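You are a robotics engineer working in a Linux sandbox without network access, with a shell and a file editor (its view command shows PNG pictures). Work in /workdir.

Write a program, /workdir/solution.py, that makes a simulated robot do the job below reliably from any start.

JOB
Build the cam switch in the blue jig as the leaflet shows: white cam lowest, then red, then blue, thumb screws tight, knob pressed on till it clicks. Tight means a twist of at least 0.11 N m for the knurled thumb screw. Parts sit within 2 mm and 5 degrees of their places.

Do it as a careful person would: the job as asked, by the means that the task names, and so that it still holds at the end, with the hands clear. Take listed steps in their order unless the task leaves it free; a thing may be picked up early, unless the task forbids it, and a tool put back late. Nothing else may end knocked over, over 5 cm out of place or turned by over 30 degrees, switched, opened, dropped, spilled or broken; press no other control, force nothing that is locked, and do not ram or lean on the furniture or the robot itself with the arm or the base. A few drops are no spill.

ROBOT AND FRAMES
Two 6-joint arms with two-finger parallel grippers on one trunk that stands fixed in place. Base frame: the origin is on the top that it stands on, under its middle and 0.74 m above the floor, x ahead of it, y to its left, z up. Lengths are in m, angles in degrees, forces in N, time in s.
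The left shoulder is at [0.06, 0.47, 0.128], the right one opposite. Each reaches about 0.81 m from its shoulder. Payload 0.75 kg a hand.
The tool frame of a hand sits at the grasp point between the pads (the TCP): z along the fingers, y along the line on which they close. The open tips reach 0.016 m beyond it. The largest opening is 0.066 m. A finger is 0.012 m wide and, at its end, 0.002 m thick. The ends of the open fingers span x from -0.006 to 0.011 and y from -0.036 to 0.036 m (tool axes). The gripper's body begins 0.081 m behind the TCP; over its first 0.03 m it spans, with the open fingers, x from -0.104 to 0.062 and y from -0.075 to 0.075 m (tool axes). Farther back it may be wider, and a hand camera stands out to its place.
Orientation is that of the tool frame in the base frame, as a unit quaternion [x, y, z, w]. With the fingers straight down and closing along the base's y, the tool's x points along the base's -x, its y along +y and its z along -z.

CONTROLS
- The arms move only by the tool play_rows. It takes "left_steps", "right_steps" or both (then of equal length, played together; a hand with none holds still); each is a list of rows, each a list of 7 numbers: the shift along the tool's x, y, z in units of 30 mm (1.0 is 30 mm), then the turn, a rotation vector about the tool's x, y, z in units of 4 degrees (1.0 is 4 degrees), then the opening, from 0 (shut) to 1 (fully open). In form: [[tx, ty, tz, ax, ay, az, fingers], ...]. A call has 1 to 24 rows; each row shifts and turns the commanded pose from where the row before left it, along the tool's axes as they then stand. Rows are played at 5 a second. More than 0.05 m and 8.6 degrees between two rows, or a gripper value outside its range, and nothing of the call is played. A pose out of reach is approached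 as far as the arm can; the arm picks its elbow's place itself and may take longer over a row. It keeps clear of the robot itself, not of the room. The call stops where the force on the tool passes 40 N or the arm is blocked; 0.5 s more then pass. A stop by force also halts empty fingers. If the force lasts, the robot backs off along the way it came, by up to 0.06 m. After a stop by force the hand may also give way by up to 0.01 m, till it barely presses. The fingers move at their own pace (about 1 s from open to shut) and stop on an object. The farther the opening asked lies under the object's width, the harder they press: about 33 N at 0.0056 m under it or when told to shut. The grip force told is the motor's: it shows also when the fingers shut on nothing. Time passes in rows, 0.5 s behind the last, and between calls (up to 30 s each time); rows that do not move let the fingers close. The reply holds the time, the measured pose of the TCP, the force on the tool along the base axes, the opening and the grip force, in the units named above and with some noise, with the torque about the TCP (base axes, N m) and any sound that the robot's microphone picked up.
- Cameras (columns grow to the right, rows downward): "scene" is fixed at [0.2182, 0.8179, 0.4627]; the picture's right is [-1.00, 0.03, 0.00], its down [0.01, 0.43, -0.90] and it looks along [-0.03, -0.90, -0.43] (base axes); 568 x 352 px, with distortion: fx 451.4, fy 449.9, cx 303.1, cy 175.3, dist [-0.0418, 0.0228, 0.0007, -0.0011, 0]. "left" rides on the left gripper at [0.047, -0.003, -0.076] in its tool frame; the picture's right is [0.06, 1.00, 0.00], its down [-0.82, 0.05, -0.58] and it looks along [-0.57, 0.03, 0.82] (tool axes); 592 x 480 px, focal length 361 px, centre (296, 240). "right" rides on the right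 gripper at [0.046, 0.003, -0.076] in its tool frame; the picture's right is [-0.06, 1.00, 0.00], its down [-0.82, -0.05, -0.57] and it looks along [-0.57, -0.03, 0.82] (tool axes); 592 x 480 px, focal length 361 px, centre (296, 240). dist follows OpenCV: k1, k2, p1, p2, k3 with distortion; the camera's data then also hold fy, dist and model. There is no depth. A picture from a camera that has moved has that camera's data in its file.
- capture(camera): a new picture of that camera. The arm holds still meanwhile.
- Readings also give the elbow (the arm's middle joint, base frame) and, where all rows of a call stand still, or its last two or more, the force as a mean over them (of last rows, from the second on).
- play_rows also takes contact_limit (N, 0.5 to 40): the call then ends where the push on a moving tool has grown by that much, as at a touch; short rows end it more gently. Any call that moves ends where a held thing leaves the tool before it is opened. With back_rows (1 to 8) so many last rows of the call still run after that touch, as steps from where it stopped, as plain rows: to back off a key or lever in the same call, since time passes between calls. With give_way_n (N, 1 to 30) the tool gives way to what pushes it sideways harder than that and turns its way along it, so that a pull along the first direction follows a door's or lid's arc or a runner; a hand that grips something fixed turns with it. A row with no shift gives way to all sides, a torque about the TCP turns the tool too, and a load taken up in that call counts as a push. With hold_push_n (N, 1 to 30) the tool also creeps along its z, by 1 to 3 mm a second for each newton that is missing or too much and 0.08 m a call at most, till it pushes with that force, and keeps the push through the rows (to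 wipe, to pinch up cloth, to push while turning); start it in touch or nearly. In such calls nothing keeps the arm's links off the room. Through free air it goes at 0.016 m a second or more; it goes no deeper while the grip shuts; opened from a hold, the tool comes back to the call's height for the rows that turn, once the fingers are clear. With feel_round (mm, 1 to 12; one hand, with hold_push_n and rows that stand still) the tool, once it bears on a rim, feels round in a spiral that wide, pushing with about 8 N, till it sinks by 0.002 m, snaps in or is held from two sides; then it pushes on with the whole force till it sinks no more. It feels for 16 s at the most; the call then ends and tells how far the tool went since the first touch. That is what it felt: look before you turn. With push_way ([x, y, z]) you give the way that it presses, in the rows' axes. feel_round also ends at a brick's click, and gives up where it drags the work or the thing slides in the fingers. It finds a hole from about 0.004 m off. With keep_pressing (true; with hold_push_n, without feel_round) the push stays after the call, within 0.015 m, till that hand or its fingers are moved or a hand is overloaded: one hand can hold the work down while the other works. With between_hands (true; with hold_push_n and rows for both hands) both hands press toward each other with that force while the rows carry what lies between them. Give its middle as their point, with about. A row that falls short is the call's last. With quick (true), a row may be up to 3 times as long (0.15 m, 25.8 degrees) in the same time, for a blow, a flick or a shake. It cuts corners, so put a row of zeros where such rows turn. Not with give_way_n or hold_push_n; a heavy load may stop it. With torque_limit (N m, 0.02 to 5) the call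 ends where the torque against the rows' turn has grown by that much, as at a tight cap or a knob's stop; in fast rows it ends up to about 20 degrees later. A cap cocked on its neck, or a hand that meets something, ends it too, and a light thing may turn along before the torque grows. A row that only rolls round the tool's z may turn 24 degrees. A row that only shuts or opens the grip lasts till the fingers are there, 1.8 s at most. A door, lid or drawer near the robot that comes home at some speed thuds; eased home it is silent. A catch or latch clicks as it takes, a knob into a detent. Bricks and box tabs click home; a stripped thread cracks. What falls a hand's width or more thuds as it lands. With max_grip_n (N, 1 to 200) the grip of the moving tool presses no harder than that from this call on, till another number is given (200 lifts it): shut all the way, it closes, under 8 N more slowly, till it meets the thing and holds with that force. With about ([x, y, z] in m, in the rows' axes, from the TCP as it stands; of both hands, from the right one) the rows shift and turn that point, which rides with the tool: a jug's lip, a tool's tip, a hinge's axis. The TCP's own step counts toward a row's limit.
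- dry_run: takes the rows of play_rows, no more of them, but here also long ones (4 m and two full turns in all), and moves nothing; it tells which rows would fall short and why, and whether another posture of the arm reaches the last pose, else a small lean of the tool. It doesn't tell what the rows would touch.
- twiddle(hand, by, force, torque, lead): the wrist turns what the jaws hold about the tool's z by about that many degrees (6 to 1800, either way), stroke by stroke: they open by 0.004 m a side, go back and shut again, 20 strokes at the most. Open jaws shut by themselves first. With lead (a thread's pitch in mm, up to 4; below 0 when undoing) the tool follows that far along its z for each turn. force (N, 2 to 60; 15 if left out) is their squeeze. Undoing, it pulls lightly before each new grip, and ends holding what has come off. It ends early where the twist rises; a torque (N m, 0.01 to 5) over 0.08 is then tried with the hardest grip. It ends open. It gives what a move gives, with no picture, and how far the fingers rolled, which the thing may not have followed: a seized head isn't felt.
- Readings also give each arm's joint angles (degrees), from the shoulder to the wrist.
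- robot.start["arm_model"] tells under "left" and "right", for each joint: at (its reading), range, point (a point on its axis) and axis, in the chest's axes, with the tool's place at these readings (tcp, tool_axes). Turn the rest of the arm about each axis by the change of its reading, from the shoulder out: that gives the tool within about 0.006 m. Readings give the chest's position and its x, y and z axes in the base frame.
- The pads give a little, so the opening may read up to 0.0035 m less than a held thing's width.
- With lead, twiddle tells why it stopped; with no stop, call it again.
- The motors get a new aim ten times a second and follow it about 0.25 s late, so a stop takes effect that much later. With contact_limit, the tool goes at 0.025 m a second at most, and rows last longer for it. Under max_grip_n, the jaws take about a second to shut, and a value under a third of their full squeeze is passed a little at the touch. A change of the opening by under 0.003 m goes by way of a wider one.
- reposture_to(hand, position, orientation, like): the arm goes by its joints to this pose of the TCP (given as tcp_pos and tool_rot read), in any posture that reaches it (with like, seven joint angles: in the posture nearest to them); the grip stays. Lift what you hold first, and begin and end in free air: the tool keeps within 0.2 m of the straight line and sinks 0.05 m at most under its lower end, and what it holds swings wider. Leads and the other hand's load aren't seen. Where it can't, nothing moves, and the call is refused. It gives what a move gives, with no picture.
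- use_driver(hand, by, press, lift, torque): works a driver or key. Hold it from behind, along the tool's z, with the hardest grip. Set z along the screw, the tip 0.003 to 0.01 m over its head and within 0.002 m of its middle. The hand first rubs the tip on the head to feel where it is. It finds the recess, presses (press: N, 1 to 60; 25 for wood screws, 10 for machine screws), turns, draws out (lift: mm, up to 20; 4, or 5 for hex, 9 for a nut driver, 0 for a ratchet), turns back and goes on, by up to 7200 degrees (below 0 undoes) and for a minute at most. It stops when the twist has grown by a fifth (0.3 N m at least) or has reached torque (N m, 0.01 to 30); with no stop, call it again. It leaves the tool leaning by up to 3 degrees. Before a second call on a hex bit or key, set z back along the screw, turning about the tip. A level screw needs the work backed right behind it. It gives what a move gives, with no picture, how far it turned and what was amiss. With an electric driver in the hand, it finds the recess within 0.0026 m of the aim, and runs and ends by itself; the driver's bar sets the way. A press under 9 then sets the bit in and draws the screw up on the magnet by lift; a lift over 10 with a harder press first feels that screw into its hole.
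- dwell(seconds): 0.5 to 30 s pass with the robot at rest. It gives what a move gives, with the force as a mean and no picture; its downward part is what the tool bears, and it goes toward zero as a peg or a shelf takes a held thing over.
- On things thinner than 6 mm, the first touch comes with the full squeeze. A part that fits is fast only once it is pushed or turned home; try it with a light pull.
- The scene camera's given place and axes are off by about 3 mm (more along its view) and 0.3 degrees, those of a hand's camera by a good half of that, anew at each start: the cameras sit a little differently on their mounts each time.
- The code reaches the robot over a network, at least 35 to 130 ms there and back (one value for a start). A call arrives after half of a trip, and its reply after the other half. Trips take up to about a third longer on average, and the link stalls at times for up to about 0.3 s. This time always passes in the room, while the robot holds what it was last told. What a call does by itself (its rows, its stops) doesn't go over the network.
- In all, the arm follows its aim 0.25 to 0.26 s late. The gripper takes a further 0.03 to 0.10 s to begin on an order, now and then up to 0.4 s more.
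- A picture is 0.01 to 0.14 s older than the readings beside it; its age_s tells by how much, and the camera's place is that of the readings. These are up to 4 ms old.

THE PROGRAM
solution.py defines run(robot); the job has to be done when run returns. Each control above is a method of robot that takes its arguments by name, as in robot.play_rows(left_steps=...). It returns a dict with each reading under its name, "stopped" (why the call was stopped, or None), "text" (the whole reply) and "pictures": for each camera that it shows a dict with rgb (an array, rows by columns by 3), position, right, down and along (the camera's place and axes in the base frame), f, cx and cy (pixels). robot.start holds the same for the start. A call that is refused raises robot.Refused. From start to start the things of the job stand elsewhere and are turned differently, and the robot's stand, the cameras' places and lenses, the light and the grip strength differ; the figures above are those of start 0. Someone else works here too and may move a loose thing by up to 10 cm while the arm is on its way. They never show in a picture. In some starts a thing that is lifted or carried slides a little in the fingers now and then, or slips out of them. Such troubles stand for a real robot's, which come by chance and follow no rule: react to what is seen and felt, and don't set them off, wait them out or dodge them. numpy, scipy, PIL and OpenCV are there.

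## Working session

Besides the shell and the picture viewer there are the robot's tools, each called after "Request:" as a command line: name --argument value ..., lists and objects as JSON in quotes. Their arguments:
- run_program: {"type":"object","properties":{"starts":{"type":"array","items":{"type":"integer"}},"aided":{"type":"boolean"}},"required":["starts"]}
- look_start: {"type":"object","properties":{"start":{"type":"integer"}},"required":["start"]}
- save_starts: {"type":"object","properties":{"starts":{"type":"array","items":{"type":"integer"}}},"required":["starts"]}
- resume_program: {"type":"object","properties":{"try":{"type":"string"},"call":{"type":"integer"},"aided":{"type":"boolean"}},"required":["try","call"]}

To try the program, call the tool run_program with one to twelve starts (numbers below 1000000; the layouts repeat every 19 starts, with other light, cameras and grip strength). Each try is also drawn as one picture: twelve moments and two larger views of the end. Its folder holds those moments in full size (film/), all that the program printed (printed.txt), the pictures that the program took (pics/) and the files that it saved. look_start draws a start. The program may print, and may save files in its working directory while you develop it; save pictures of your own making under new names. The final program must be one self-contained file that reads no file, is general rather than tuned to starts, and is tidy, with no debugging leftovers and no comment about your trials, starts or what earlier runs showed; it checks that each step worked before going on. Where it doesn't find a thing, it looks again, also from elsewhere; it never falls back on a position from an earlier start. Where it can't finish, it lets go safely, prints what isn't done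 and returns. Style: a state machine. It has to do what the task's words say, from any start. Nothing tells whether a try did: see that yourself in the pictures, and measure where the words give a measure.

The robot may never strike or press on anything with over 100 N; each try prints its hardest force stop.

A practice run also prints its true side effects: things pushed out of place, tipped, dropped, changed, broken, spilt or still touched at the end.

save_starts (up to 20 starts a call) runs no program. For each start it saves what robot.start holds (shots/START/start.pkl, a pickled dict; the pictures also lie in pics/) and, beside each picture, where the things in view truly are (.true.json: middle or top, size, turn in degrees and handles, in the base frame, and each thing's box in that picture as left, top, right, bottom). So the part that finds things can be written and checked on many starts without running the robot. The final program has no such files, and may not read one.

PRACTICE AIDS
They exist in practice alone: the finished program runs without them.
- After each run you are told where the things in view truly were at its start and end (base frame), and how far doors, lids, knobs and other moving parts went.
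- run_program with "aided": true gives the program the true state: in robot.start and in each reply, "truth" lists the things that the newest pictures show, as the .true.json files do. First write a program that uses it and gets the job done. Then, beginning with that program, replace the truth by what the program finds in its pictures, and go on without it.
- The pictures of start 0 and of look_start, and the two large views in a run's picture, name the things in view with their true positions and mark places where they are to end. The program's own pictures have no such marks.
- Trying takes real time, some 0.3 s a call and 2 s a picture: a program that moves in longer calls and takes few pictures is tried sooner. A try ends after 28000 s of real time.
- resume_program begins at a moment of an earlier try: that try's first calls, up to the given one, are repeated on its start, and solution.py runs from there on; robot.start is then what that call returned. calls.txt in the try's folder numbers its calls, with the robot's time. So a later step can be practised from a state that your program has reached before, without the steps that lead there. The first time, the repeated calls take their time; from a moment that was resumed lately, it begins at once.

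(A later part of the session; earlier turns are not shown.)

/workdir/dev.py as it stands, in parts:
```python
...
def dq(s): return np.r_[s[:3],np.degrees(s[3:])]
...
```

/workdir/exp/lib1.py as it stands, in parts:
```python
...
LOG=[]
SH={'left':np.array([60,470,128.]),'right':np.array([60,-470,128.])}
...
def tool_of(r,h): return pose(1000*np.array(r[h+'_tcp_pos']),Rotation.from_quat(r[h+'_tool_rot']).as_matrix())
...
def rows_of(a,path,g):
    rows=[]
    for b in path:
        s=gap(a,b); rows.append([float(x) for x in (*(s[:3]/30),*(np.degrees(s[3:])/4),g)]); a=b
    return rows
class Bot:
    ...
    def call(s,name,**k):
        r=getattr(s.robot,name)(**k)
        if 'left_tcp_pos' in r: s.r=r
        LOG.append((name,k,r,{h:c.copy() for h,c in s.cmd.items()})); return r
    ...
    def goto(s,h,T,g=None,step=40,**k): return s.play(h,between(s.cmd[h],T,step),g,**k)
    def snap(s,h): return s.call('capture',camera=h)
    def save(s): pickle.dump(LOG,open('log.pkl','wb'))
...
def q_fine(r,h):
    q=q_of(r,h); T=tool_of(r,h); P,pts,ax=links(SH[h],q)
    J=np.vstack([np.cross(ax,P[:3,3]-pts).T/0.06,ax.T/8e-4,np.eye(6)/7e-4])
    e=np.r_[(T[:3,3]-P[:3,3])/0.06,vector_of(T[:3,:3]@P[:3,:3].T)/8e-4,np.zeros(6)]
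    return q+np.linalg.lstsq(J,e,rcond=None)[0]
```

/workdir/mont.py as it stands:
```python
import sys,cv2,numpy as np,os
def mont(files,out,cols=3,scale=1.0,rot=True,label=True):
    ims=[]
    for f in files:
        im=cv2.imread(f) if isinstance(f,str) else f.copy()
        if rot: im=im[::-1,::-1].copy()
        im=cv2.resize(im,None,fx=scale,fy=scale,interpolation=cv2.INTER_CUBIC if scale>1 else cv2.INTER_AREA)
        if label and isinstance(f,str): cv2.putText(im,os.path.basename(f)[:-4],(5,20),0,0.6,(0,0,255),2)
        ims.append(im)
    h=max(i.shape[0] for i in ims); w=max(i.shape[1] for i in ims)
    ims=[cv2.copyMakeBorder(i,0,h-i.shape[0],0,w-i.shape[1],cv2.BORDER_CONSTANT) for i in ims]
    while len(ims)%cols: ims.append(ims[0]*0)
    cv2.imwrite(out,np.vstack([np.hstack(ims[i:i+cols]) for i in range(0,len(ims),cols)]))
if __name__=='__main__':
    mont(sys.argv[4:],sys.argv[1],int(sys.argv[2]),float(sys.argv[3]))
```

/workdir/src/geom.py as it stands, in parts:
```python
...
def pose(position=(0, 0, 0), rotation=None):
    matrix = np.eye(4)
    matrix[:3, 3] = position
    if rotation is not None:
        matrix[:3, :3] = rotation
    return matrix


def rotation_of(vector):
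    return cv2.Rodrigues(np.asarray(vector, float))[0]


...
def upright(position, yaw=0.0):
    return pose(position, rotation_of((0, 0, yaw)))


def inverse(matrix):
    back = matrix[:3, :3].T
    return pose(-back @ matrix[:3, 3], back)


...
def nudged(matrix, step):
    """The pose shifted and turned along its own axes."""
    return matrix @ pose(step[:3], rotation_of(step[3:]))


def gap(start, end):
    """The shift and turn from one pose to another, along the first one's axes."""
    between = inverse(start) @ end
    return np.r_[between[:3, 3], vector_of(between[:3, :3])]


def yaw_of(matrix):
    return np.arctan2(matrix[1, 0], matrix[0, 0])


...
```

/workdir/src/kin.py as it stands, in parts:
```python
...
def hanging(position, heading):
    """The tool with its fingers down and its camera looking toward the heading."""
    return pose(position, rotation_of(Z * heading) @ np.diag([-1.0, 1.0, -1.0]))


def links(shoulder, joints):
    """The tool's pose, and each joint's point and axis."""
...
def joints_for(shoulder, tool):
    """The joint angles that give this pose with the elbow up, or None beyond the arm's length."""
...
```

```bash
cd /workdir && cat > _a.py <<'EOF'
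from dev import *
from scipy.optimize import least_squares
R={**pickle.load(open('/tmp/o1.pkl','rb')),**pickle.load(open('/tmp/o2.pkl','rb'))}
rad=np.radians
def model(h,q,th):
    T,pts,ax=links(SH[h],q)
    arm=lambda j,p: np.cross(p-pts[j],-Z)@ax[j]
    d=th[:6].copy(); hand=pts[3]+T[:3,2]*80
    d[1]+=th[12]*(arm(1,pts[3])+0.5*arm(1,pts[2])-400)/300; d[2]+=th[13]*(arm(2,pts[3])-270)/300
    d[3]+=th[14]*arm(3,hand)/80; d[4]+=th[15]*arm(4,hand)/80
    return nudged(links(SH[h]+th[16:19],q+d)[0],th[6:12])
def fit(s,prior,verbose=False):
    obs=R[s]; j=[o for o in obs if o[1]=='jig'][0]; J0=links(SH[j[0]],j[2])[0]@j[3]@j[4]; n=len(prior)
    def errs(p):
        jig=upright((J0[0,3]+p[0],J0[1,3]+p[1],0),yaw_of(J0)+p[2]/100); out=[]
        for h,name,q,M,pl,info,sc,i,P,cmd in obs:
            th=p[3:].reshape(2,n)[int(h=='right')]*prior; T=model(h,q,th)
            out.append((gap(pl,inverse(T@M)@(jig if P is None else P)),info,inverse(M@pl),P is None,i))
        return out
    def res(p):
        r=[]
        for e,info,tool,isjig,i in errs(p):
            A=np.eye(6); Rr=tool[:3,:3]; t=tool[:3,3]; tx=np.array([[0,-t[2],t[1]],[t[2],0,-t[0]],[-t[1],t[0],0]])
            A=np.block([[Rr,tx@Rr],[0*Rr,Rr]])
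            C=np.linalg.inv(info)*4+A@np.diag([.5,.5,.4,rad(.2),rad(.15),rad(.15)])**2@A.T+(0 if isjig else np.diag([.3,.3,0,0,0,rad(.3)])**2)
            r+=list(np.linalg.solve(np.linalg.cholesky(C),e))
        return np.r_[r,p[3:]]
    o=least_squares(res,np.zeros(3+2*n),loss='soft_l1',f_scale=2,max_nfev=10)
    th=o.x[3:].reshape(2,n)*prior; r=res(o.x)[:-2*n]
    E=np.array([dq(gap(I,inverse(tool)@pose(e[:3],rotation_of(e[3:]))@tool)) for e,info,tool,isjig,i in errs(o.x) if isjig and i>=10])
    if verbose:
        for t in th: print(s,'joints',np.degrees(t[:6]),'tool',dq(t[6:12]),'flex',np.degrees(t[12:16]),t[16:])
    return o.cost,E
def pr(j=1.5,tp=3,tr=3,fl=0,sh=0): return np.r_[rad(j)*np.ones(6),tp*np.ones(3),rad(tr)*np.ones(3),rad(fl)*np.ones(4),sh*np.ones(3)]+1e-9
name,p={'a':('joints only',pr(2,0,0)),'b':('tool only',pr(0)),'c':('joints+tool',pr(.7)),'d':('j+t+flex',pr(.7,fl=1)),'e':('j+rot+flex',pr(.7,tp=0,fl=1))}[sys.argv[1]]
o=[fit(s,p,len(sys.argv)>2) for s in R]
print(name,np.array([x[0] for x in o]).round(),np.vstack([x[1] for x in o]).std(0))
EOF
(python3 _a.py a; python3 _a.py b; python3 _a.py e v) > /tmp/x1 & (python3 _a.py c; python3 _a.py d v) > /tmp/x2; wait; cat /tmp/x1 /tmp/x2
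```

```text
joints only [173. 215.  61.  44.  87.  39. 208. 102.  67. 180. 324. 111.] [1.23 0.91 0.44 0.42 0.34 0.12]
tool only [225. 233.  73.  77. 103.  83. 188. 141. 196. 401. 149. 238.] [1.4  1.42 0.73 0.49 0.54 0.4 ]
0 joints [ 1.77 -0.61 -0.2  -2.58  0.33  0.12] tool [ 0.   -0.   -0.    2.45 -1.12  2.31] flex [ 0.04 -0.29  0.14  0.62] [-0. -0. -0.]
0 joints [-1.77  0.63 -0.44 -0.4  -0.5  -0.09] tool [ 0.    0.   -0.    1.25  0.53 -1.75] flex [-0.22 -0.13  0.11 -0.47] [0. 0. 0.]
1 joints [-0.57  0.27 -0.41  1.92  0.35 -0.11] tool [-0.    0.    0.   -0.3   0.19 -2.1 ] flex [ 0.11 -0.41  0.07 -0.72] [ 0.  0. -0.]
1 joints [ 0.6  -0.84 -0.08 -0.15 -1.29  0.15] tool [ 0.    0.    0.   -0.21  0.59  3.2 ] flex [-0.14 -0.07  0.02 -0.34] [0. 0. 0.]
2 joints [-0.2   0.37 -0.2   0.25 -0.15 -0.02] tool [ 0.   -0.   -0.   -0.23 -0.42 -0.42] flex [-0.12 -0.64 -0.26 -0.41] [ 0. -0. -0.]
2 joints [-0.26  0.41  0.34  0.72 -0.18 -0.11] tool [-0.    0.    0.    0.68 -0.1  -2.23] flex [-0.21 -1.1  -0.06  0.81] [0. 0. 0.]
3 joints [ 0.12 -0.24  0.13 -0.54 -0.33  0.08] tool [-0.    0.   -0.    0.03 -0.1   1.49] flex [-0.1  -0.29  0.04  0.34] [ 0. -0.  0.]
3 joints [ 0.33 -0.24 -0.48 -0.62 -0.02 -0.01] tool [-0.    0.    0.   -0.3  -0.01 -0.26] flex [-0.02 -0.33 -0.08  0.15] [0. 0. 0.]
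4 joints [ 0.55 -0.31  0.12 -1.32  0.97  0.08] tool [ 0.    0.   -0.   -0.01  0.15  1.43] flex [ 0.33 -0.    0.23  0.95] [-0. -0. -0.]
4 joints [-0.46  0.02 -0.03  0.39  1.12  0.12] tool [ 0.    0.   -0.   -0.43  0.05  2.27] flex [-0.13 -0.08 -0.21  0.96] [0. 0. 0.]
5 joints [-0.53  0.19 -0.16  0.62 -0.09 -0.03] tool [-0.    0.    0.    0.1  -0.24 -0.47] flex [-0.27 -0.47 -0.12  0.95] [ 0. -0.  0.]
5 joints [-0.5  -0.19 -0.34  0.19  2.18  0.02] tool [-0.   -0.    0.   -0.39  0.14  0.45] flex [ 0.01 -0.35 -0.    0.15] [0. 0. 0.]
6 joints [ 0.1   0.44 -0.43 -0.31 -0.45  0.1 ] tool [ 0.   -0.   -0.   -0.42 -0.1   1.92] flex [-0.1  -0.49 -0.25 -0.79] [-0. -0.  0.]
6 joints [-0.04 -0.86  0.35  2.32 -1.84 -0.07] tool [ 0.   -0.    0.   -0.15 -0.14 -1.27] flex [ 0.03  0.09  0.19 -0.48] [0. 0. 0.]
7 joints [ 0.77 -0.45  0.08 -0.75  2.02  0.06] tool [0.   0.   0.   0.47 0.08 1.22] flex [ 0.19 -0.69 -0.06 -0.35] [-0.  0. -0.]
7 joints [-0.5   0.01  0.38  0.57  0.92 -0.04] tool [-0.    0.    0.   -0.26  0.   -0.8 ] flex [-0.13 -0.44  0.05  0.59] [0. 0. 0.]
8 joints [ 1.29 -0.25  0.58 -3.39  0.52 -0.04] tool [-0.    0.    0.   -0.26 -0.53 -0.75] flex [ 0.03 -0.48 -0.24  0.17] [ 0.  0. -0.]
8 joints [ 0.96  0.17  0.24 -1.43 -1.56  0.06] tool [ 0.   -0.   -0.    0.45  0.2   1.2 ] flex [-0.1  -0.61 -0.07  0.48] [0. 0. 0.]
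10 joints [-1.41  0.13  0.09  1.67 -0.48 -0.18] tool [ 0.    0.   -0.   -1.03 -0.49 -3.28] flex [-0.11 -0.17 -0.23  1.31] [-0.  0.  0.]
10 joints [ 0.74 -0.05 -0.66 -0.1  -0.49  0.21] tool [ 0.    0.   -0.    0.73  0.49  3.92] flex [ 0.   -0.12  0.03 -0.24] [0. 0. 0.]
11 joints [ 0.42 -0.04  0.19  1.11  1.26 -0.01] tool [-0.   -0.    0.    0.77  0.53 -0.24] flex [-0.2  -0.08  0.08  0.99] [-0. -0.  0.]
11 joints [ 0.53  0.07 -0.35 -2.59  1.37  0.16] tool [ 0.   -0.    0.   -0.58  0.36  3.47] flex [ 0.26 -0.54  0.06 -0.52] [0. 0. 0.]
13 joints [ 2.2  -0.31 -0.12 -2.07  0.22 -0.04] tool [ 0.   -0.    0.    2.78 -1.34 -0.73] flex [-0.37 -0.43  0.26  0.97] [-0. -0.  0.]
13 joints [-0.5   0.97 -1.36 -2.01 -2.34  0.17] tool [-0.    0.   -0.    0.79  2.15  3.07] flex [-0.13 -0.14  0.43 -0.39] [0. 0. 0.]
j+rot+flex [286.  87.  44.  44.  78.  35.  98.  62.  65. 122.  81. 189.] [0.82 0.78 0.38 0.37 0.36 0.12]
joints+tool [257.  90.  46.  43.  78.  42.  97.  62.  61.  61. 191. 180.] [0.95 0.89 0.4  0.38 0.38 0.11]
0 joints [ 1.47 -0.47 -0.19 -2.83  0.06  0.11] tool [ 0.88  0.63 -1.16  2.15 -1.02  2.08] flex [-0.01 -0.23  0.14  0.34] [-0. -0. -0.]
0 joints [-1.23  0.49 -0.43 -0.54  0.06 -0.07] tool [-1.14 -0.15  0.95  0.96  0.16 -1.18] flex [-0.17 -0.41 -0.25 -0.06] [0. 0. 0.]
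1 joints [-0.56  0.27 -0.37  1.96  0.36 -0.11] tool [-0.08 -0.12 -0.16 -0.26  0.15 -2.09] flex [ 0.11 -0.39 -0.   -0.74] [-0.  0. -0.]
1 joints [ 0.56 -0.95 -0.03 -0.36 -0.96  0.16] tool [-1.59  1.18  0.38 -0.38  0.33  3.21] flex [-0.06 -0.09 -0.66 -0.33] [0. 0. 0.]
2 joints [-0.19  0.38 -0.23  0.29 -0.16 -0.02] tool [ 0.22 -0.29  0.18 -0.21 -0.38 -0.41] flex [-0.14 -0.69 -0.12 -0.36] [-0.  0. -0.]
2 joints [-0.31  0.44  0.47  0.53 -0.31 -0.11] tool [-0.3   1.14 -1.03  0.55 -0.16 -2.23] flex [-0.19 -0.89 -0.4   0.6 ] [0. 0. 0.]
3 joints [ 0.07 -0.32  0.09 -0.49 -0.13  0.08] tool [-0.92 -0.1   0.71  0.07 -0.17  1.45] flex [-0.05 -0.58 -0.23  0.21] [-0. -0.  0.]
3 joints [ 0.34 -0.26 -0.4  -0.55  0.03 -0.01] tool [ 0.03 -0.14 -0.2  -0.25 -0.11 -0.25] flex [-0.03 -0.48 -0.12  0.24] [0. 0. 0.]
4 joints [ 0.73 -0.09  0.32 -0.63  0.63  0.08] tool [ 0.76 -4.1  -2.24  0.59 -0.06  1.53] flex [0.21 0.03 0.22 0.68] [-0. -0.  0.]
4 joints [-0.39  0.05  0.09  0.47  0.84  0.12] tool [ 0.6  -0.67 -0.85 -0.38  0.16  2.28] flex [-0.13  0.01 -0.04  0.82] [0. 0. 0.]
5 joints [-0.52  0.19 -0.2   0.61 -0.07 -0.03] tool [ 0.08  0.04  0.25  0.09 -0.21 -0.47] flex [-0.27 -0.5  -0.03  0.97] [0. 0. 0.]
5 joints [-0.49 -0.1  -0.15  0.28  1.53  0.02] tool [ 1.43 -0.62 -1.75 -0.33  0.49  0.45] flex [ 0.03 -0.15  0.44 -0.22] [0. 0. 0.]
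6 joints [ 0.14  0.42 -0.45 -0.24 -0.35  0.1 ] tool [-0.13 -0.63  0.32 -0.39 -0.15  1.93] flex [-0.1  -0.54 -0.27 -0.7 ] [-0.  0.  0.]
6 joints [-0.05 -0.99  0.31  2.16 -1.29 -0.07] tool [-1.79  0.72  1.08 -0.27 -0.51 -1.25] flex [ 0.06 -0.05 -0.5  -0.25] [0. 0. 0.]
7 joints [ 0.72 -0.27  0.19 -0.79  1.41  0.06] tool [ 1.56  0.61 -2.03  0.46  0.41  1.21] flex [ 0.18 -0.43  0.34 -0.8 ] [-0.  0.  0.]
7 joints [-0.47  0.05  0.39  0.74  0.67 -0.04] tool [ 0.89 -0.96 -0.33 -0.13  0.19 -0.8 ] flex [-0.15 -0.41  0.46  0.55] [0. 0. 0.]
8 joints [ 1.32 -0.16  0.65 -3.25  0.23 -0.04] tool [ 0.95 -0.83 -1.05 -0.16 -0.39 -0.73] flex [ 0.01 -0.42  0.03  0.01] [-0. -0. -0.]
8 joints [ 0.87  0.12  0.2  -1.75 -1.12  0.06] tool [-1.62  1.93  0.45  0.21 -0.15  1.2 ] flex [-0.07 -0.55 -0.84  0.54] [0. 0. 0.]
10 joints [-0.91  0.22 -0.14  2.09 -0.6  -0.14] tool [-1.61 -1.57  0.34 -0.53 -0.24 -2.93] flex [-0.08 -0.2  -0.59  0.51] [-0.  0. -0.]
10 joints [ 0.56 -0.13 -0.56 -0.95 -0.08  0.18] tool [-0.41 -0.5   0.4  -0.1   0.08  3.95] flex [ 0.01 -0.29 -0.16 -0.19] [0. 0. 0.]
11 joints [-0.52 -0.02 -0.36  1.09  0.21 -0.04] tool [-0.07  1.62  1.82  0.83  2.08 -0.76] flex [-0.07  0.05  0.03 -1.29] [ 0. -0. -0.]
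11 joints [ 0.22 -0.54  1.   -0.85  1.15  0.18] tool [ 3.53 -0.47 -1.94  1.02 -0.16  3.38] flex [0.2  0.11 0.35 0.01] [0. 0. 0.]
13 joints [ 1.7  -0.19  0.07 -0.65  0.18 -0.03] tool [ 0.44  1.97 -2.23  4.21 -1.56 -0.67] flex [-0.24 -0.14  0.19  0.35] [ 0.  0. -0.]
13 joints [-1.03  0.61 -1.27 -0.92 -1.63  0.17] tool [-6.08 -0.64  1.86  1.77  1.67  3.42] flex [-0.01 -0.2  -0.51  0.06] [0. 0. 0.]
j+t+flex [259.  85.  42.  43.  75.  34.  96.  59.  59.  59. 181. 290.] [0.96 0.95 0.46 0.38 0.4  0.15]
```

```bash
cd /workdir && python3 - <<'EOF'
s=open('_a.py').read()
s=s.replace("""    o=least_squares(res,np.zeros(3+2*n),loss='soft_l1',f_scale=2,max_nfev=10)
""","""    class o: x=np.zeros(3+2*n)
    for it in range(6):
        r=res(o.x)
        if it<3: Jm=np.array([(res(o.x+1e-3*e)-r)/1e-3 if k<3 or prior[(k-3)%n]>1e-6 else np.r_[np.zeros(len(r)-2*n),e[3:]] for k,e in enumerate(np.eye(len(o.x)))]).T
        w=np.ones(len(r)); 
        if it: w[:-2*n]=np.repeat(1/np.sqrt(1+(r[:-2*n].reshape(-1,6)**2).sum(1)/15),6)
        o.x=o.x-np.linalg.lstsq(Jm*w[:,None],r*w,rcond=None)[0]
    r=res(o.x); o.cost=(15*np.log(1+(r[:-2*n].reshape(-1,6)**2).sum(1)/15)).sum()+(r[-2*n:]**2).sum()
""")
s=s.replace("def pr(j=1.5,tp=3,tr=3,fl=0,sh=0): return np.r_[rad(j)*np.ones(6)","def pr(j=1,tp=3,tr=3,fl=0,sh=0): return np.r_[rad(j)*np.array([1.5,1,1,3,2,3])")
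s=s[:s.index("name,p=")]+"""name,p={'a':('joints only',pr(1,0,0)),'b':('j+flex',pr(1,0,0,1)),'c':('j+flex+toolpos',pr(1,2,0,1)),'d':('j+t+flex',pr(1,2,1,1)),'e':('j+flex+shoulder',pr(1,0,0,1,2))}[sys.argv[1]]
o=[fit(s,p,len(sys.argv)>2) for s in R]
print(name,np.array([x[0] for x in o]).round(),np.vstack([x[1] for x in o]).std(0))
pickle.dump(o,open('/tmp/res_'+sys.argv[1],'wb'))
"""
open('_a.py','w').write(s)
EOF
(python3 _a.py a; python3 _a.py b v; python3 _a.py e) > /tmp/x1 & (python3 _a.py c; python3 _a.py d ) > /tmp/x2; wait; cat /tmp/x1 /tmp/x2 | cut -c1-150 | sed 's/tool \[[^]]*\]//'; python3 -c "
from dev import *
o=pickle.load(open('/tmp/res_d','rb'))
for k in (0,1,6): print(o[k][1])"
```

```text
joints only [153. 169. 104.  83. 136.  75. 162. 117. 119. 126. 161.  56.] [0.8  0.79 0.36 0.39 0.3  0.07]
0 joints [ 1.07 -1.42  0.88 -5.13 -1.05  1.94]  flex [ 0.36 -0.33  0.3   0.04] [ 0.  0. -0.]
0 joints [ 0.5   0.43 -0.11 -1.62  0.05  0.45]  flex [-0.19 -0.4   0.12  0.82] [0. 0. 0.]
1 joints [-0.64  0.43 -0.6   2.2   0.59 -2.22]  flex [ 0.05 -0.36 -0.01 -0.78] [-0. -0.  0.]
1 joints [ 0.52 -0.54 -0.4  -0.01 -0.78  3.31]  flex [-0.39 -0.03 -0.26 -0.14] [0. 0. 0.]
2 joints [-0.25  0.12  0.08  0.41 -0.59 -0.5 ]  flex [ 0.01 -0.63 -0.05 -0.34] [ 0. -0. -0.]
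2 joints [-0.14  0.3   0.46  0.3  -0.33 -2.21]  flex [-0.13 -0.97  0.04  0.89] [0. 0. 0.]
3 joints [ 0.06 -0.28  0.18 -0.54 -0.45  1.55]  flex [-0.08 -0.48  0.08  0.18] [ 0.  0. -0.]
3 joints [ 0.28 -0.32 -0.36 -0.38 -0.04 -0.28]  flex [ 0.   -0.48 -0.06  0.29] [0. 0. 0.]
4 joints [ 0.58 -0.2  -0.16 -1.33  1.28  1.55]  flex [0.31 0.   0.07 0.29] [-0.  0.  0.]
4 joints [-0.6   0.06 -0.07  0.69  1.16  2.33]  flex [-0.16 -0.06 -0.27  0.86] [0. 0. 0.]
5 joints [-0.53  0.05 -0.02  0.57 -0.34 -0.47]  flex [-0.18 -0.49 -0.02  0.83] [ 0.  0. -0.]
5 joints [-0.6  -0.14 -0.4   0.48  2.33  0.42]  flex [-0.01 -0.29 -0.07  0.16] [0. 0. 0.]
6 joints [-0.03  0.46 -0.46  0.04 -0.56  2.01]  flex [-0.09 -0.44 -0.22 -0.81] [ 0. -0. -0.]
6 joints [-0.09 -1.07  0.62  2.45 -2.06 -1.31]  flex [ 0.11  0.24  0.25 -0.5 ] [0. 0. 0.]
7 joints [ 0.87 -0.4   0.03 -1.12  2.12  1.37]  flex [ 0.17 -0.64 -0.12 -0.32] [-0. -0.  0.]
7 joints [-0.51  0.02  0.35  0.72  0.94 -0.88]  flex [-0.13 -0.42  0.01  0.5 ] [0. 0. 0.]
8 joints [ 1.25 -0.6   0.96 -3.26 -0.04 -0.87]  flex [ 0.2  -0.51  0.02  0.23] [ 0.  0. -0.]
8 joints [ 1.08  0.23  0.19 -1.75 -1.4   1.36]  flex [-0.15 -0.5  -0.09  0.54] [0. 0. 0.]
10 joints [-1.24  0.35 -0.23  2.39 -0.89 -3.25]  flex [-0.17  0.01  0.26  0.58] [ 0. -0. -0.]
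10 joints [ 0.5   0.   -0.67 -0.84 -0.05  4.18]  flex [-0.04 -0.14 -0.1  -0.28] [0. 0. 0.]
11 joints [ 0.45  0.39 -0.33  0.62  1.83 -0.25]  flex [-0.4   0.05 -0.45  0.34] [ 0. -0. -0.]
11 joints [ 0.46  0.22 -0.37 -2.12  1.68  3.51]  flex [ 0.03 -0.4  -0.07 -0.37] [0. 0. 0.]
13 joints [ 1.55 -0.75  0.49 -4.96 -1.42 -1.41]  flex [ 0.03 -0.49  0.17 -0.39] [ 0.  0. -0.]
13 joints [ 0.86  0.36 -0.41 -2.63 -0.5   3.65]  flex [-0.06  0.1  -0.04  0.24] [0. 0. 0.]
j+flex [128. 150.  94.  81. 124.  64. 151. 109. 106. 119. 140.  55.] [0.78 0.76 0.27 0.39 0.29 0.07]
j+flex+shoulder [104. 110.  89.  78. 106.  58. 119.  63.  72.  79.  57.  48.] [0.8  0.76 0.25 0.38 0.29 0.06]
j+flex+toolpos [123. 146.  86.  80. 122.  62. 150. 105.  92. 107. 125.  53.] [0.82 0.76 0.27 0.36 0.28 0.06]
j+t+flex [117. 142.  79.  79. 120.  59. 148. 102.  89. 103. 113.  50.] [0.81 0.76 0.27 0.35 0.29 0.06]
[[ 0.31  1.09 -0.55  0.46  0.09 -0.09]
 [ 0.59  0.53 -0.27  0.43 -0.19 -0.01]
 [ 0.03 -0.31  0.54  0.18 -0.09  0.05]
 [-0.51  0.96 -0.18  0.48  0.19 -0.03]
 [ 0.   -0.13 -0.19 -0.13 -0.09 -0.  ]
 [ 0.4   0.79 -0.45  0.42 -0.14 -0.06]
 [ 0.2   0.   -0.26 -0.04 -0.02  0.06]
 [ 0.07 -0.04 -0.13  0.02  0.11 -0.03]
 [-0.13 -0.29  0.26  0.06 -0.04 -0.  ]
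 [-0.2  -0.21 -0.08 -0.05  0.21 -0.03]
 [ 0.44  0.09  0.37  0.   -0.43 -0.02]
 [ 0.12 -0.02  0.06 -0.09  0.06 -0.  ]]
[[-0.19  0.38 -0.32  0.23  0.    0.01]
 [ 0.04  0.01  0.16 -0.09 -0.11  0.07]
 [-0.16 -0.03  0.25  0.05 -0.01  0.09]
 [ 0.37 -0.06  0.14 -0.14 -0.11 -0.06]
 [-0.11  0.42 -0.24  0.25  0.14  0.02]
 [-0.27  0.19 -0.04  0.05  0.04  0.02]
 [ 0.37 -0.68 -0.4  -0.02 -0.25  0.07]
 [-0.12 -0.37  0.02 -0.12  0.07  0.01]
 [-0.03  0.38  0.19 -0.11  0.02 -0.06]
 [-0.19 -0.82 -0.37 -0.27 -0.26  0.  ]
 [ 0.66 -0.26  0.03 -0.06  0.14  0.  ]
 [ 0.3  -0.98 -0.28 -0.11 -0.06  0.06]]
[[-0.3   0.89 -0.24  0.32  0.05 -0.04]
 [-0.15  0.14  0.14  0.08 -0.04  0.06]
 [ 0.06  0.12  0.4   0.11 -0.13  0.1 ]
 [ 0.36  0.01  0.25 -0.04 -0.09  0.02]
 [-0.27  0.6   0.05  0.38  0.16  0.1 ]
 [-0.37  0.38 -0.21  0.2   0.11 -0.07]
 [-7.74 -2.   -0.72 -0.55  2.3   0.08]
 [ 0.1  -0.23  0.02 -0.15 -0.05  0.02]
 [ 0.14  0.53  0.47 -0.24 -0.03 -0.15]
 [-0.31 -0.47 -0.4  -0.04 -0.03  0.03]
 [ 0.28 -0.48 -0.01 -0.15  0.05 -0.02]
 [-0.07 -0.82 -0.53 -0.14  0.11  0.12]]
```

```bash
cd /workdir
cat > exp/e8.py <<'EOF'
def run(robot):
    b=Bot(robot); LOG.append(('start',{},robot.start,{h:c.copy() for h,c in b.cmd.items()}))
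    b.goto('left',hanging((230,120,170),-1.57))
    for hd,g in ((-1.57,1),(0,1),(0,0.36),(1.0,0.36),(-1.57,0.36),(-3.14,0.36)):
        b.goto('left',hanging((230,120,170),hd),g)
        if hd==-1.57 and g==1:
            T=nudged(hanging((230,-120,190),1.57),[0,0,0,0,-np.radians(62),0]); b.goto('right',hanging((230,-200,190),1.57)); b.goto('right',T)
        b.call('dwell',seconds=.5); b.snap('right')
    b.save()
EOF
cat src/geom.py src/kin.py src/track.py exp/lib1.py exp/e8.py > solution.py
```

```text
(no output)
```

Request:
run_program --starts '[0]'

```text
start 0: the program ran to its end; ended at 29 s after 21 calls; force stops 0; side effects: none; picture: runs/010_start0/film.png
truly, at the start (base frame, m): switch foot middle [0.183, -0.086, 0.014], turned 89.0 degrees; contact deck middle [0.175, -0.185, 0.012], turned 73.0 degrees; white cam middle [0.254, 0.0, 0.013], turned 81.0 degrees; contact bridge middle [0.204, -0.018, 0.007], turned 70.0 degrees; contact bridge middle [0.262, 0.074, 0.007], turned 55.0 degrees; contact deck middle [0.087, -0.296, 0.012], turned 94.0 degrees; red cam middle [0.303, 0.023, 0.013], turned 92.0 degrees; contact bridge middle [0.199, 0.116, 0.007], turned 118.0 degrees; contact bridge middle [0.186, 0.174, 0.007], turned 83.0 degrees; contact deck middle [0.001, -0.157, 0.012], turned 82.0 degrees; blue cam middle [0.313, 0.126, 0.013], turned -177.0 degrees; contact bridge middle [0.142, 0.166, 0.007], turned 109.0 degrees; contact bridge middle [0.153, 0.248, 0.007], turned 54.0 degrees; detent housing middle [0.296, -0.182, 0.01], turned 75.0 degrees; star wheel middle [0.295, 0.268, 0.02], turned 87.0 degrees; front plate middle [-0.022, -0.256, 0.007], turned 86.0 degrees
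truly, at the end (base frame, m): switch foot middle [0.183, -0.086, 0.014], turned 89.0 degrees; contact deck middle [0.175, -0.185, 0.012], turned 73.0 degrees; white cam middle [0.254, 0.0, 0.013], turned 81.0 degrees; contact bridge middle [0.204, -0.018, 0.007], turned 70.0 degrees; contact bridge middle [0.262, 0.074, 0.007], turned 55.0 degrees; contact deck middle [0.087, -0.296, 0.012], turned 94.0 degrees; red cam middle [0.303, 0.023, 0.013], turned 92.0 degrees; contact bridge middle [0.199, 0.116, 0.007], turned 118.0 degrees; contact bridge middle [0.186, 0.174, 0.007], turned 83.0 degrees; contact deck middle [0.001, -0.157, 0.012], turned 82.0 degrees; blue cam middle [0.313, 0.126, 0.013], turned -177.0 degrees; contact bridge middle [0.142, 0.166, 0.007], turned 109.0 degrees; contact bridge middle [0.153, 0.248, 0.007], turned 54.0 degrees; detent housing middle [0.296, -0.182, 0.01], turned 75.0 degrees; star wheel middle [0.295, 0.268, 0.02], turned 87.0 degrees; front plate middle [-0.022, -0.256, 0.007], turned 86.0 degrees
```

```bash
cd /workdir && python3 mont.py v/a.png 3 1.0 $(ls runs/010_start0/pics/*.png | grep -v 000_ | head -12)
```

```text
(no output)
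```

View /workdir/v/a.png

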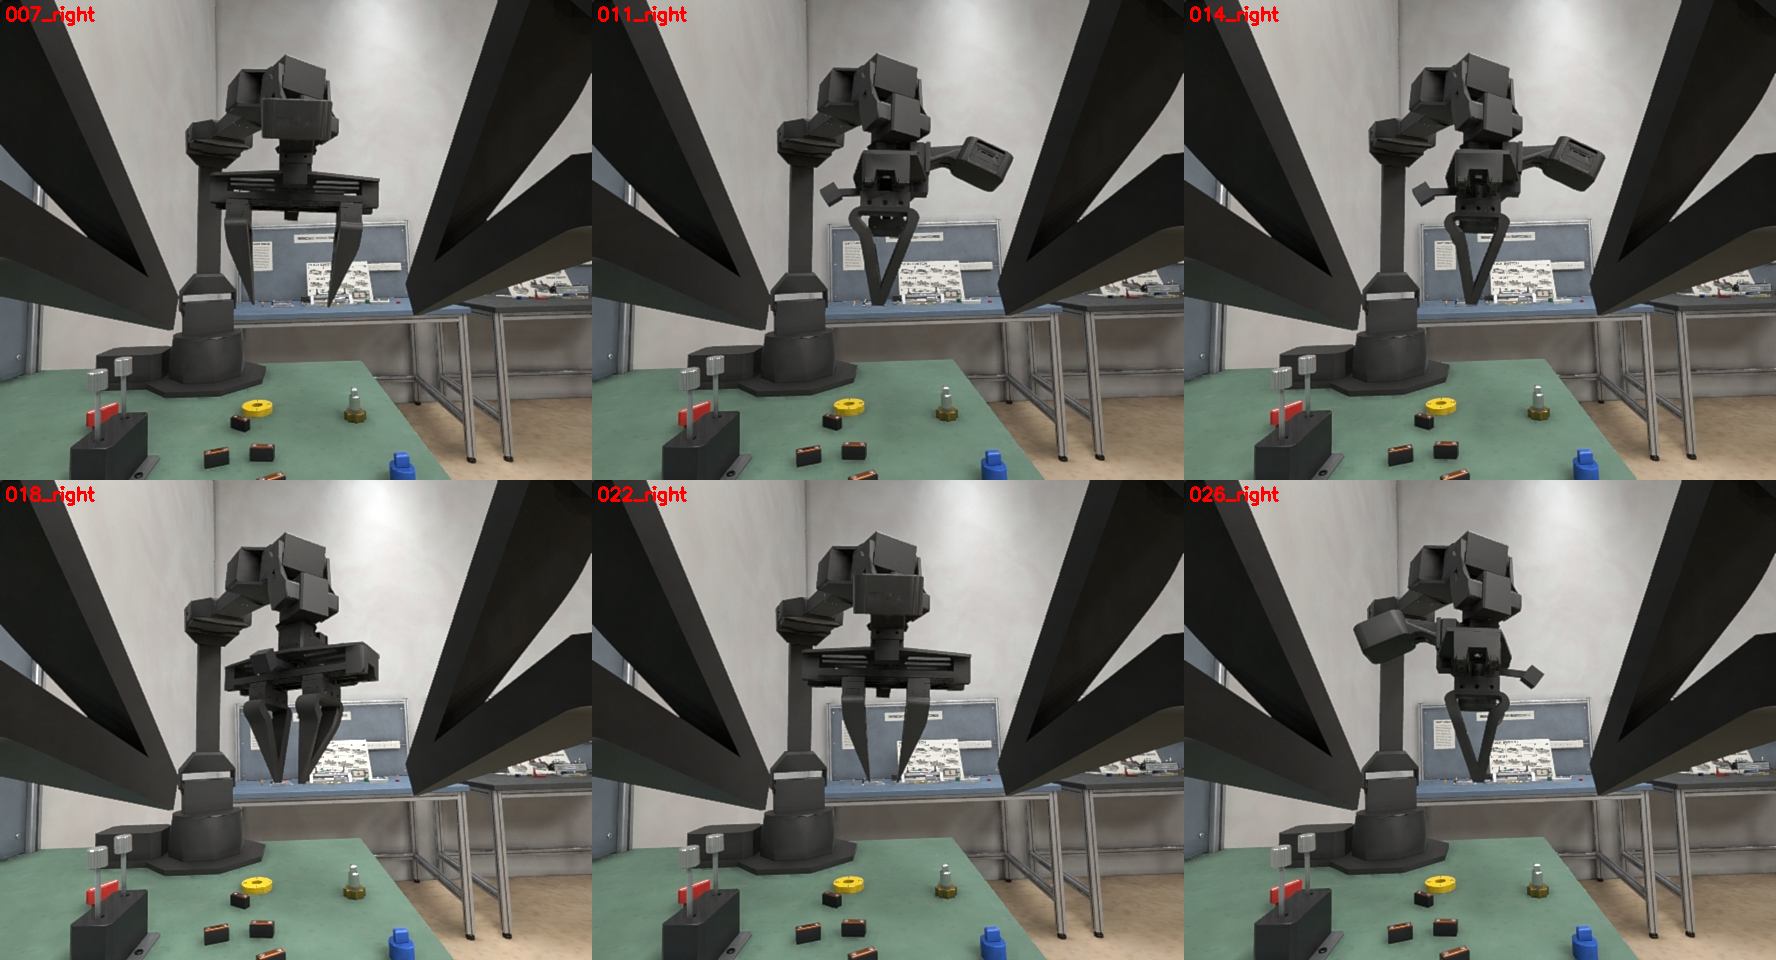

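```bash
cd /workdir
cat > exp/e9.py <<'EOF'
def run(robot):
    b=Bot(robot); LOG.append(('start',{},robot.start,{h:c.copy() for h,c in b.cmd.items()}))
    base={'left':hanging((330,200,150),-0.9),'right':hanging((330,-200,150),0.9)}
    for h in base:
        b.cmd[h]=base[h]; b.call('reposture_to',hand=h,position=list(base[h][:3,3]/1000),orientation=list(Rotation.from_matrix(base[h][:3,:3]).as_quat()))
    q={h:joints_for(SH[h],base[h]) for h in base}
    for j,st,n in ((0,.06,22),(2,.07,24),(3,.08,20),(4,.08,22),(1,.12,16)):
        for i in range(n):
            k={}
            for h in base:
                q[h][j]+=np.radians(st); T=links(SH[h],q[h])[0]; k[h+'_steps']=rows_of(b.cmd[h],[T],1.0); b.cmd[h]=T
            b.call('play_rows',**k)
    h='right'; b.goto(h,hanging((240,-330,40),0.6),0)
    for z in (25,20,15,10,5,0,-5,-10,-5,0,5,10,15,20,25,30,35): b.goto(h,hanging((240,-330,z),0.6))
    b.goto(h,hanging((240,-330,80),0.6))
    b.save()
EOF
cat src/geom.py src/kin.py src/track.py exp/lib1.py exp/e9.py > solution.py
```

```text
(no output)
```

Request:
run_program --starts '[0]'

```text
start 0: the program ran to its end; ended at 101 s after 125 calls; force stops 9, the hardest at 65 N; side effects: none; picture: runs/011_start0/film.png
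truly, at the start (base frame, m): switch foot middle [0.183, -0.086, 0.014], turned 89.0 degrees; contact deck middle [0.175, -0.185, 0.012], turned 73.0 degrees; white cam middle [0.254, 0.0, 0.013], turned 81.0 degrees; contact bridge middle [0.204, -0.018, 0.007], turned 70.0 degrees; contact bridge middle [0.262, 0.074, 0.007], turned 55.0 degrees; contact deck middle [0.087, -0.296, 0.012], turned 94.0 degrees; red cam middle [0.303, 0.023, 0.013], turned 92.0 degrees; contact bridge middle [0.199, 0.116, 0.007], turned 118.0 degrees; contact bridge middle [0.186, 0.174, 0.007], turned 83.0 degrees; contact deck middle [0.001, -0.157, 0.012], turned 82.0 degrees; blue cam middle [0.313, 0.126, 0.013], turned -177.0 degrees; contact bridge middle [0.142, 0.166, 0.007], turned 109.0 degrees; contact bridge middle [0.153, 0.248, 0.007], turned 54.0 degrees; detent housing middle [0.296, -0.182, 0.01], turned 75.0 degrees; star wheel middle [0.295, 0.268, 0.02], turned 87.0 degrees; front plate middle [-0.022, -0.256, 0.007], turned 86.0 degrees
truly, at the end (base frame, m): switch foot middle [0.183, -0.086, 0.014], turned 89.0 degrees; contact deck middle [0.175, -0.185, 0.012], turned 73.0 degrees; white cam middle [0.254, 0.0, 0.013], turned 81.0 degrees; contact bridge middle [0.204, -0.018, 0.007], turned 70.0 degrees; contact bridge middle [0.262, 0.074, 0.007], turned 55.0 degrees; contact deck middle [0.087, -0.296, 0.012], turned 94.0 degrees; red cam middle [0.303, 0.023, 0.013], turned 92.0 degrees; contact bridge middle [0.199, 0.116, 0.007], turned 118.0 degrees; contact bridge middle [0.186, 0.174, 0.007], turned 83.0 degrees; contact deck middle [0.001, -0.157, 0.012], turned 82.0 degrees; blue cam middle [0.313, 0.126, 0.013], turned -177.0 degrees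; contact bridge middle [0.142, 0.166, 0.007], turned 109.0 degrees; contact bridge middle [0.153, 0.248, 0.007], turned 54.0 degrees; detent housing middle [0.296, -0.182, 0.01], turned 75.0 degrees; star wheel middle [0.295, 0.268, 0.02], turned 87.0 degrees; front plate middle [-0.022, -0.256, 0.007], turned 86.0 degrees
STOP stopped in row 1 (right hand): the force on the tool passed its limit at 54 N (the readings are from after the stop); the commanded pose is now the measured one []
STOP stopped in row 1 (right hand): the force on the tool passed its limit at 60 N (the readings are from after the stop); the commanded pose is now the measured one []
STOP stopped in row 1 (right hand): the force on the tool passed its limit at 50 N (the readings are from after the stop); the commanded pose is now the measured one []
STOP stopped in row 1 (right hand): the force on the tool passed its limit at 47 N (the readings are from after the stop); the commanded pose is now the measured one []
STOP stopped in row 1 (right hand): the force on the tool passed its limit at 48 N (the readings are from after the stop); the commanded pose is now the measured one []
STOP stopped in row 1 (right hand): the force on the tool passed its limit at 50 N (the readings are from after the stop); the commanded pose is now the measured one []
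STOP stopped in row 1 (right hand): the force on the tool passed its limit at 65 N (the readings are from after the stop); the commanded pose is now the measured one []
STOP stopped in row 1 (right hand): the force on the tool passed its limit at 49 N (the readings are from after the stop); the commanded pose is now the measured one []
STOP stopped in row 1 (right hand): the force on the tool passed its limit at 40 N (the readings are from after the stop); the commanded pose is now the measured one []
```

```bash
cd /workdir && cat > _a.py <<'EOF'
from dev import *
L=pickle.load(open('runs/011_start0/log.pkl','rb')); i=3
for j,st,n in ((0,.06,22),(2,.07,24),(3,.08,20),(4,.08,22),(1,.12,16)):
    for h in ('left','right'):
        q=np.degrees([q_fine(l[2],h) for l in L[i-1:i+n]]); c=np.degrees([joints_for(SH[h],l[3][h]) for l in L[i-1:i+n]])
        print(j,h,'e0 %.2f'%(q-c)[0,j],'moved',np.round(np.diff(q[:,j])*100).astype(int),'end e %.2f'%(q-c)[-1,j],'others',np.abs(np.diff(q,axis=0)).max(0))
    i+=n
for l in L[i:]: print(l[3]['right'][:3,3],tool_of(l[2],'right')[:3,3],l[2]['right_wrist_force'],np.degrees(q_fine(l[2],'right')-joints_for(SH['right'],l[3]['right'])),l[2]['stopped'])
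EOF
python3 _a.py
```

```text
0 left e0 0.11 moved [ 1  2  0  4  0  0  5 -1  0  0  2 17  0 13 44  1 -1  1  1 14  1 -1] end e -0.18 others [0.44 0.11 0.07 0.22 0.05 0.21]
0 right e0 -0.07 moved [ 2 -1 -1  4  1  0 15  0  0 48 -1  1  7 11 10 19 -2  0  0  0  0  2] end e -0.25 others [0.48 0.15 0.18 0.3  0.07 0.53]
2 left e0 0.33 moved [ 4  0  0  0  1 -2  7 11 -1  2  9 21 15  8 -2  0 26  1  1  2  5  6 18  6] end e 0.02 others [0.11 0.18 0.26 0.33 0.43 0.16]
2 right e0 0.55 moved [ 0 -2  1  8  1 27  1  1  2 30  3  1  1  1 24  2  1 12 20  0  2 13  5  1] end e 0.47 others [0.05 0.05 0.3  0.05 0.11 0.12]
3 left e0 -0.04 moved [ 0 32  0 -1  0  0  0  0  0 62 -2  2  0 -2  0  3 27  0  0 31] end e -0.11 others [0.11 0.04 0.05 0.62 0.23 0.42]
3 right e0 -0.02 moved [ 2 -1 12  1  9 13  0  0 -2 52  8  0 19  0  0  0  1  0 19 15] end e -0.12 others [0.07 0.05 0.1  0.52 0.12 0.36]
4 left e0 -0.04 moved [-1  5  0  0 25  1  4  0  0 -2 32 -1  1  0 28  9 11 -2 -1  5  0 55] end e -0.10 others [0.14 0.06 0.03 0.24 0.55 0.14]
4 right e0 -0.25 moved [ 0  0 -1  0 30  0 21  0  0  0  0  0 -2  1  0 61  4  0 28  0  0  0] end e -0.56 others [0.15 0.04 0.07 0.13 0.61 0.18]
1 left e0 0.98 moved [ 1  0  1 -1 21  0 28  6 13 40  0 14  4 14  1 34] end e 0.82 others [0.13 0.4  0.05 0.27 0.25 0.59]
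1 right e0 0.47 moved [ 2  0  0  1  3 22 24  1  8  0 35  2 21  5  0 49] end e 0.28 others [0.02 0.49 0.06 0.26 0.26 0.15]
[ 240. -330.   40.] [ 238.4 -332.5   34.6] [6.9, 5.5, -1.7] [-0.41  1.22  0.15  0.22 -0.06 -0.94] None
[ 240. -330.   25.] [ 238.9 -332.    23.2] [1.5, 0.4, 5.0] [-0.37  0.24  0.23  0.21 -0.   -0.69] None
[ 240. -330.   20.] [ 239.1 -332.    17.6] [1.0, 0.8, 5.0] [-0.4   0.38  0.24  0.22 -0.15 -0.77] None
[ 240. -330.   15.] [ 238.7 -332.2   16.4] [-2.0, -2.0, 23.5] [-0.37 -0.39  0.05  0.21  0.79 -0.7 ] None
[ 240. -330.   10.] [ 239.3 -332.8   16.5] [1.9, -0.8, 4.0] [-0.57 -1.4  -0.26  0.2   2.   -0.79] stopped in row 1 (right hand): the force on the tool passed its limit at 54 N (the readings are from after the stop); the commanded pose is now the measured one
[ 240. -330.    5.] [ 239.1 -332.7   16.3] [-6.6, -4.8, 17.3] [ 0.1  -2.34 -0.57 -0.82  3.26  0.51] stopped in row 1 (right hand): the force on the tool passed its limit at 60 N (the readings are from after the stop); the commanded pose is now the measured one
[ 240. -330.    0.] [ 239.2 -332.8   16.4] [0.6, 0.0, 5.3] [-0.4  -3.39 -0.86 -0.06  4.53 -0.46] stopped in row 1 (right hand): the force on the tool passed its limit at 50 N (the readings are from after the stop); the commanded pose is now the measured one
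[ 240. -330.   -5.] [ 239.2 -332.9   16.4] [-0.1, -0.4, 5.4] [-0.41 -4.44 -1.11 -0.08  5.77 -0.46] stopped in row 1 (right hand): the force on the tool passed its limit at 47 N (the readings are from after the stop); the commanded pose is now the measured one
[ 240. -330.  -10.] [ 239.2 -332.9   16.4] [-0.5, -1.2, 5.5] [-0.39 -5.5  -1.34 -0.1   7.01 -0.49] stopped in row 1 (right hand): the force on the tool passed its limit at 48 N (the readings are from after the stop); the commanded pose is now the measured one
[ 240. -330.   -5.] [ 239.2 -332.9   16.4] [-0.9, -0.9, 5.5] [-0.39 -4.5  -1.05 -0.1   5.68 -0.49] stopped in row 1 (right hand): the force on the tool passed its limit at 50 N (the readings are from after the stop); the commanded pose is now the measured one
[ 240. -330.    0.] [ 239.2 -332.9   16.4] [-0.9, -0.9, 6.8] [-0.28 -3.5  -0.74 -0.29  4.35 -0.28] stopped in row 1 (right hand): the force on the tool passed its limit at 65 N (the readings are from after the stop); the commanded pose is now the measured one
[ 240. -330.    5.] [ 239.2 -332.8   16.4] [-0.2, -1.1, 6.1] [-0.2  -2.55 -0.37 -0.4   2.95 -0.15] stopped in row 1 (right hand): the force on the tool passed its limit at 49 N (the readings are from after the stop); the commanded pose is now the measured one
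[ 240. -330.   10.] [ 239.2 -332.8   16.4] [0.0, 0.2, 5.6] [-0.21 -1.6  -0.02 -0.37  1.64 -0.16] stopped in row 1 (right hand): the force on the tool passed its limit at 40 N (the readings are from after the stop); the commanded pose is now the measured one
[ 240. -330.   15.] [ 239.2 -332.8   16.4] [-8.0, -6.8, 10.4] [-0.23 -0.64  0.32 -0.33  0.37 -0.18] None
[ 240. -330.   20.] [ 238.2 -332.4   17.4] [-2.7, -3.0, -4.2] [-0.05  0.28  0.42 -0.26 -0.19 -0.19] None
[ 240. -330.   25.] [ 237.3 -333.3   20.5] [-0.7, -0.1, -8.4] [-0.07  0.64  0.54 -0.29 -0.26 -0.07] None
[ 240. -330.   30.] [ 238.  -332.9   25.5] [0.7, -2.0, -7.7] [-0.08  0.71  0.43 -0.31 -0.26 -0.07] None
[ 240. -330.   35.] [ 237.8 -333.    31.4] [0.5, 0.0, -8.1] [-0.04  0.46  0.46 -0.32 -0.12 -0.06] None
[ 240. -330.   80.] [ 237.4 -333.3   75.7] [0.1, -0.7, -6.5] [-0.06  0.3   0.7  -0.27 -0.15 -0.15] None
```

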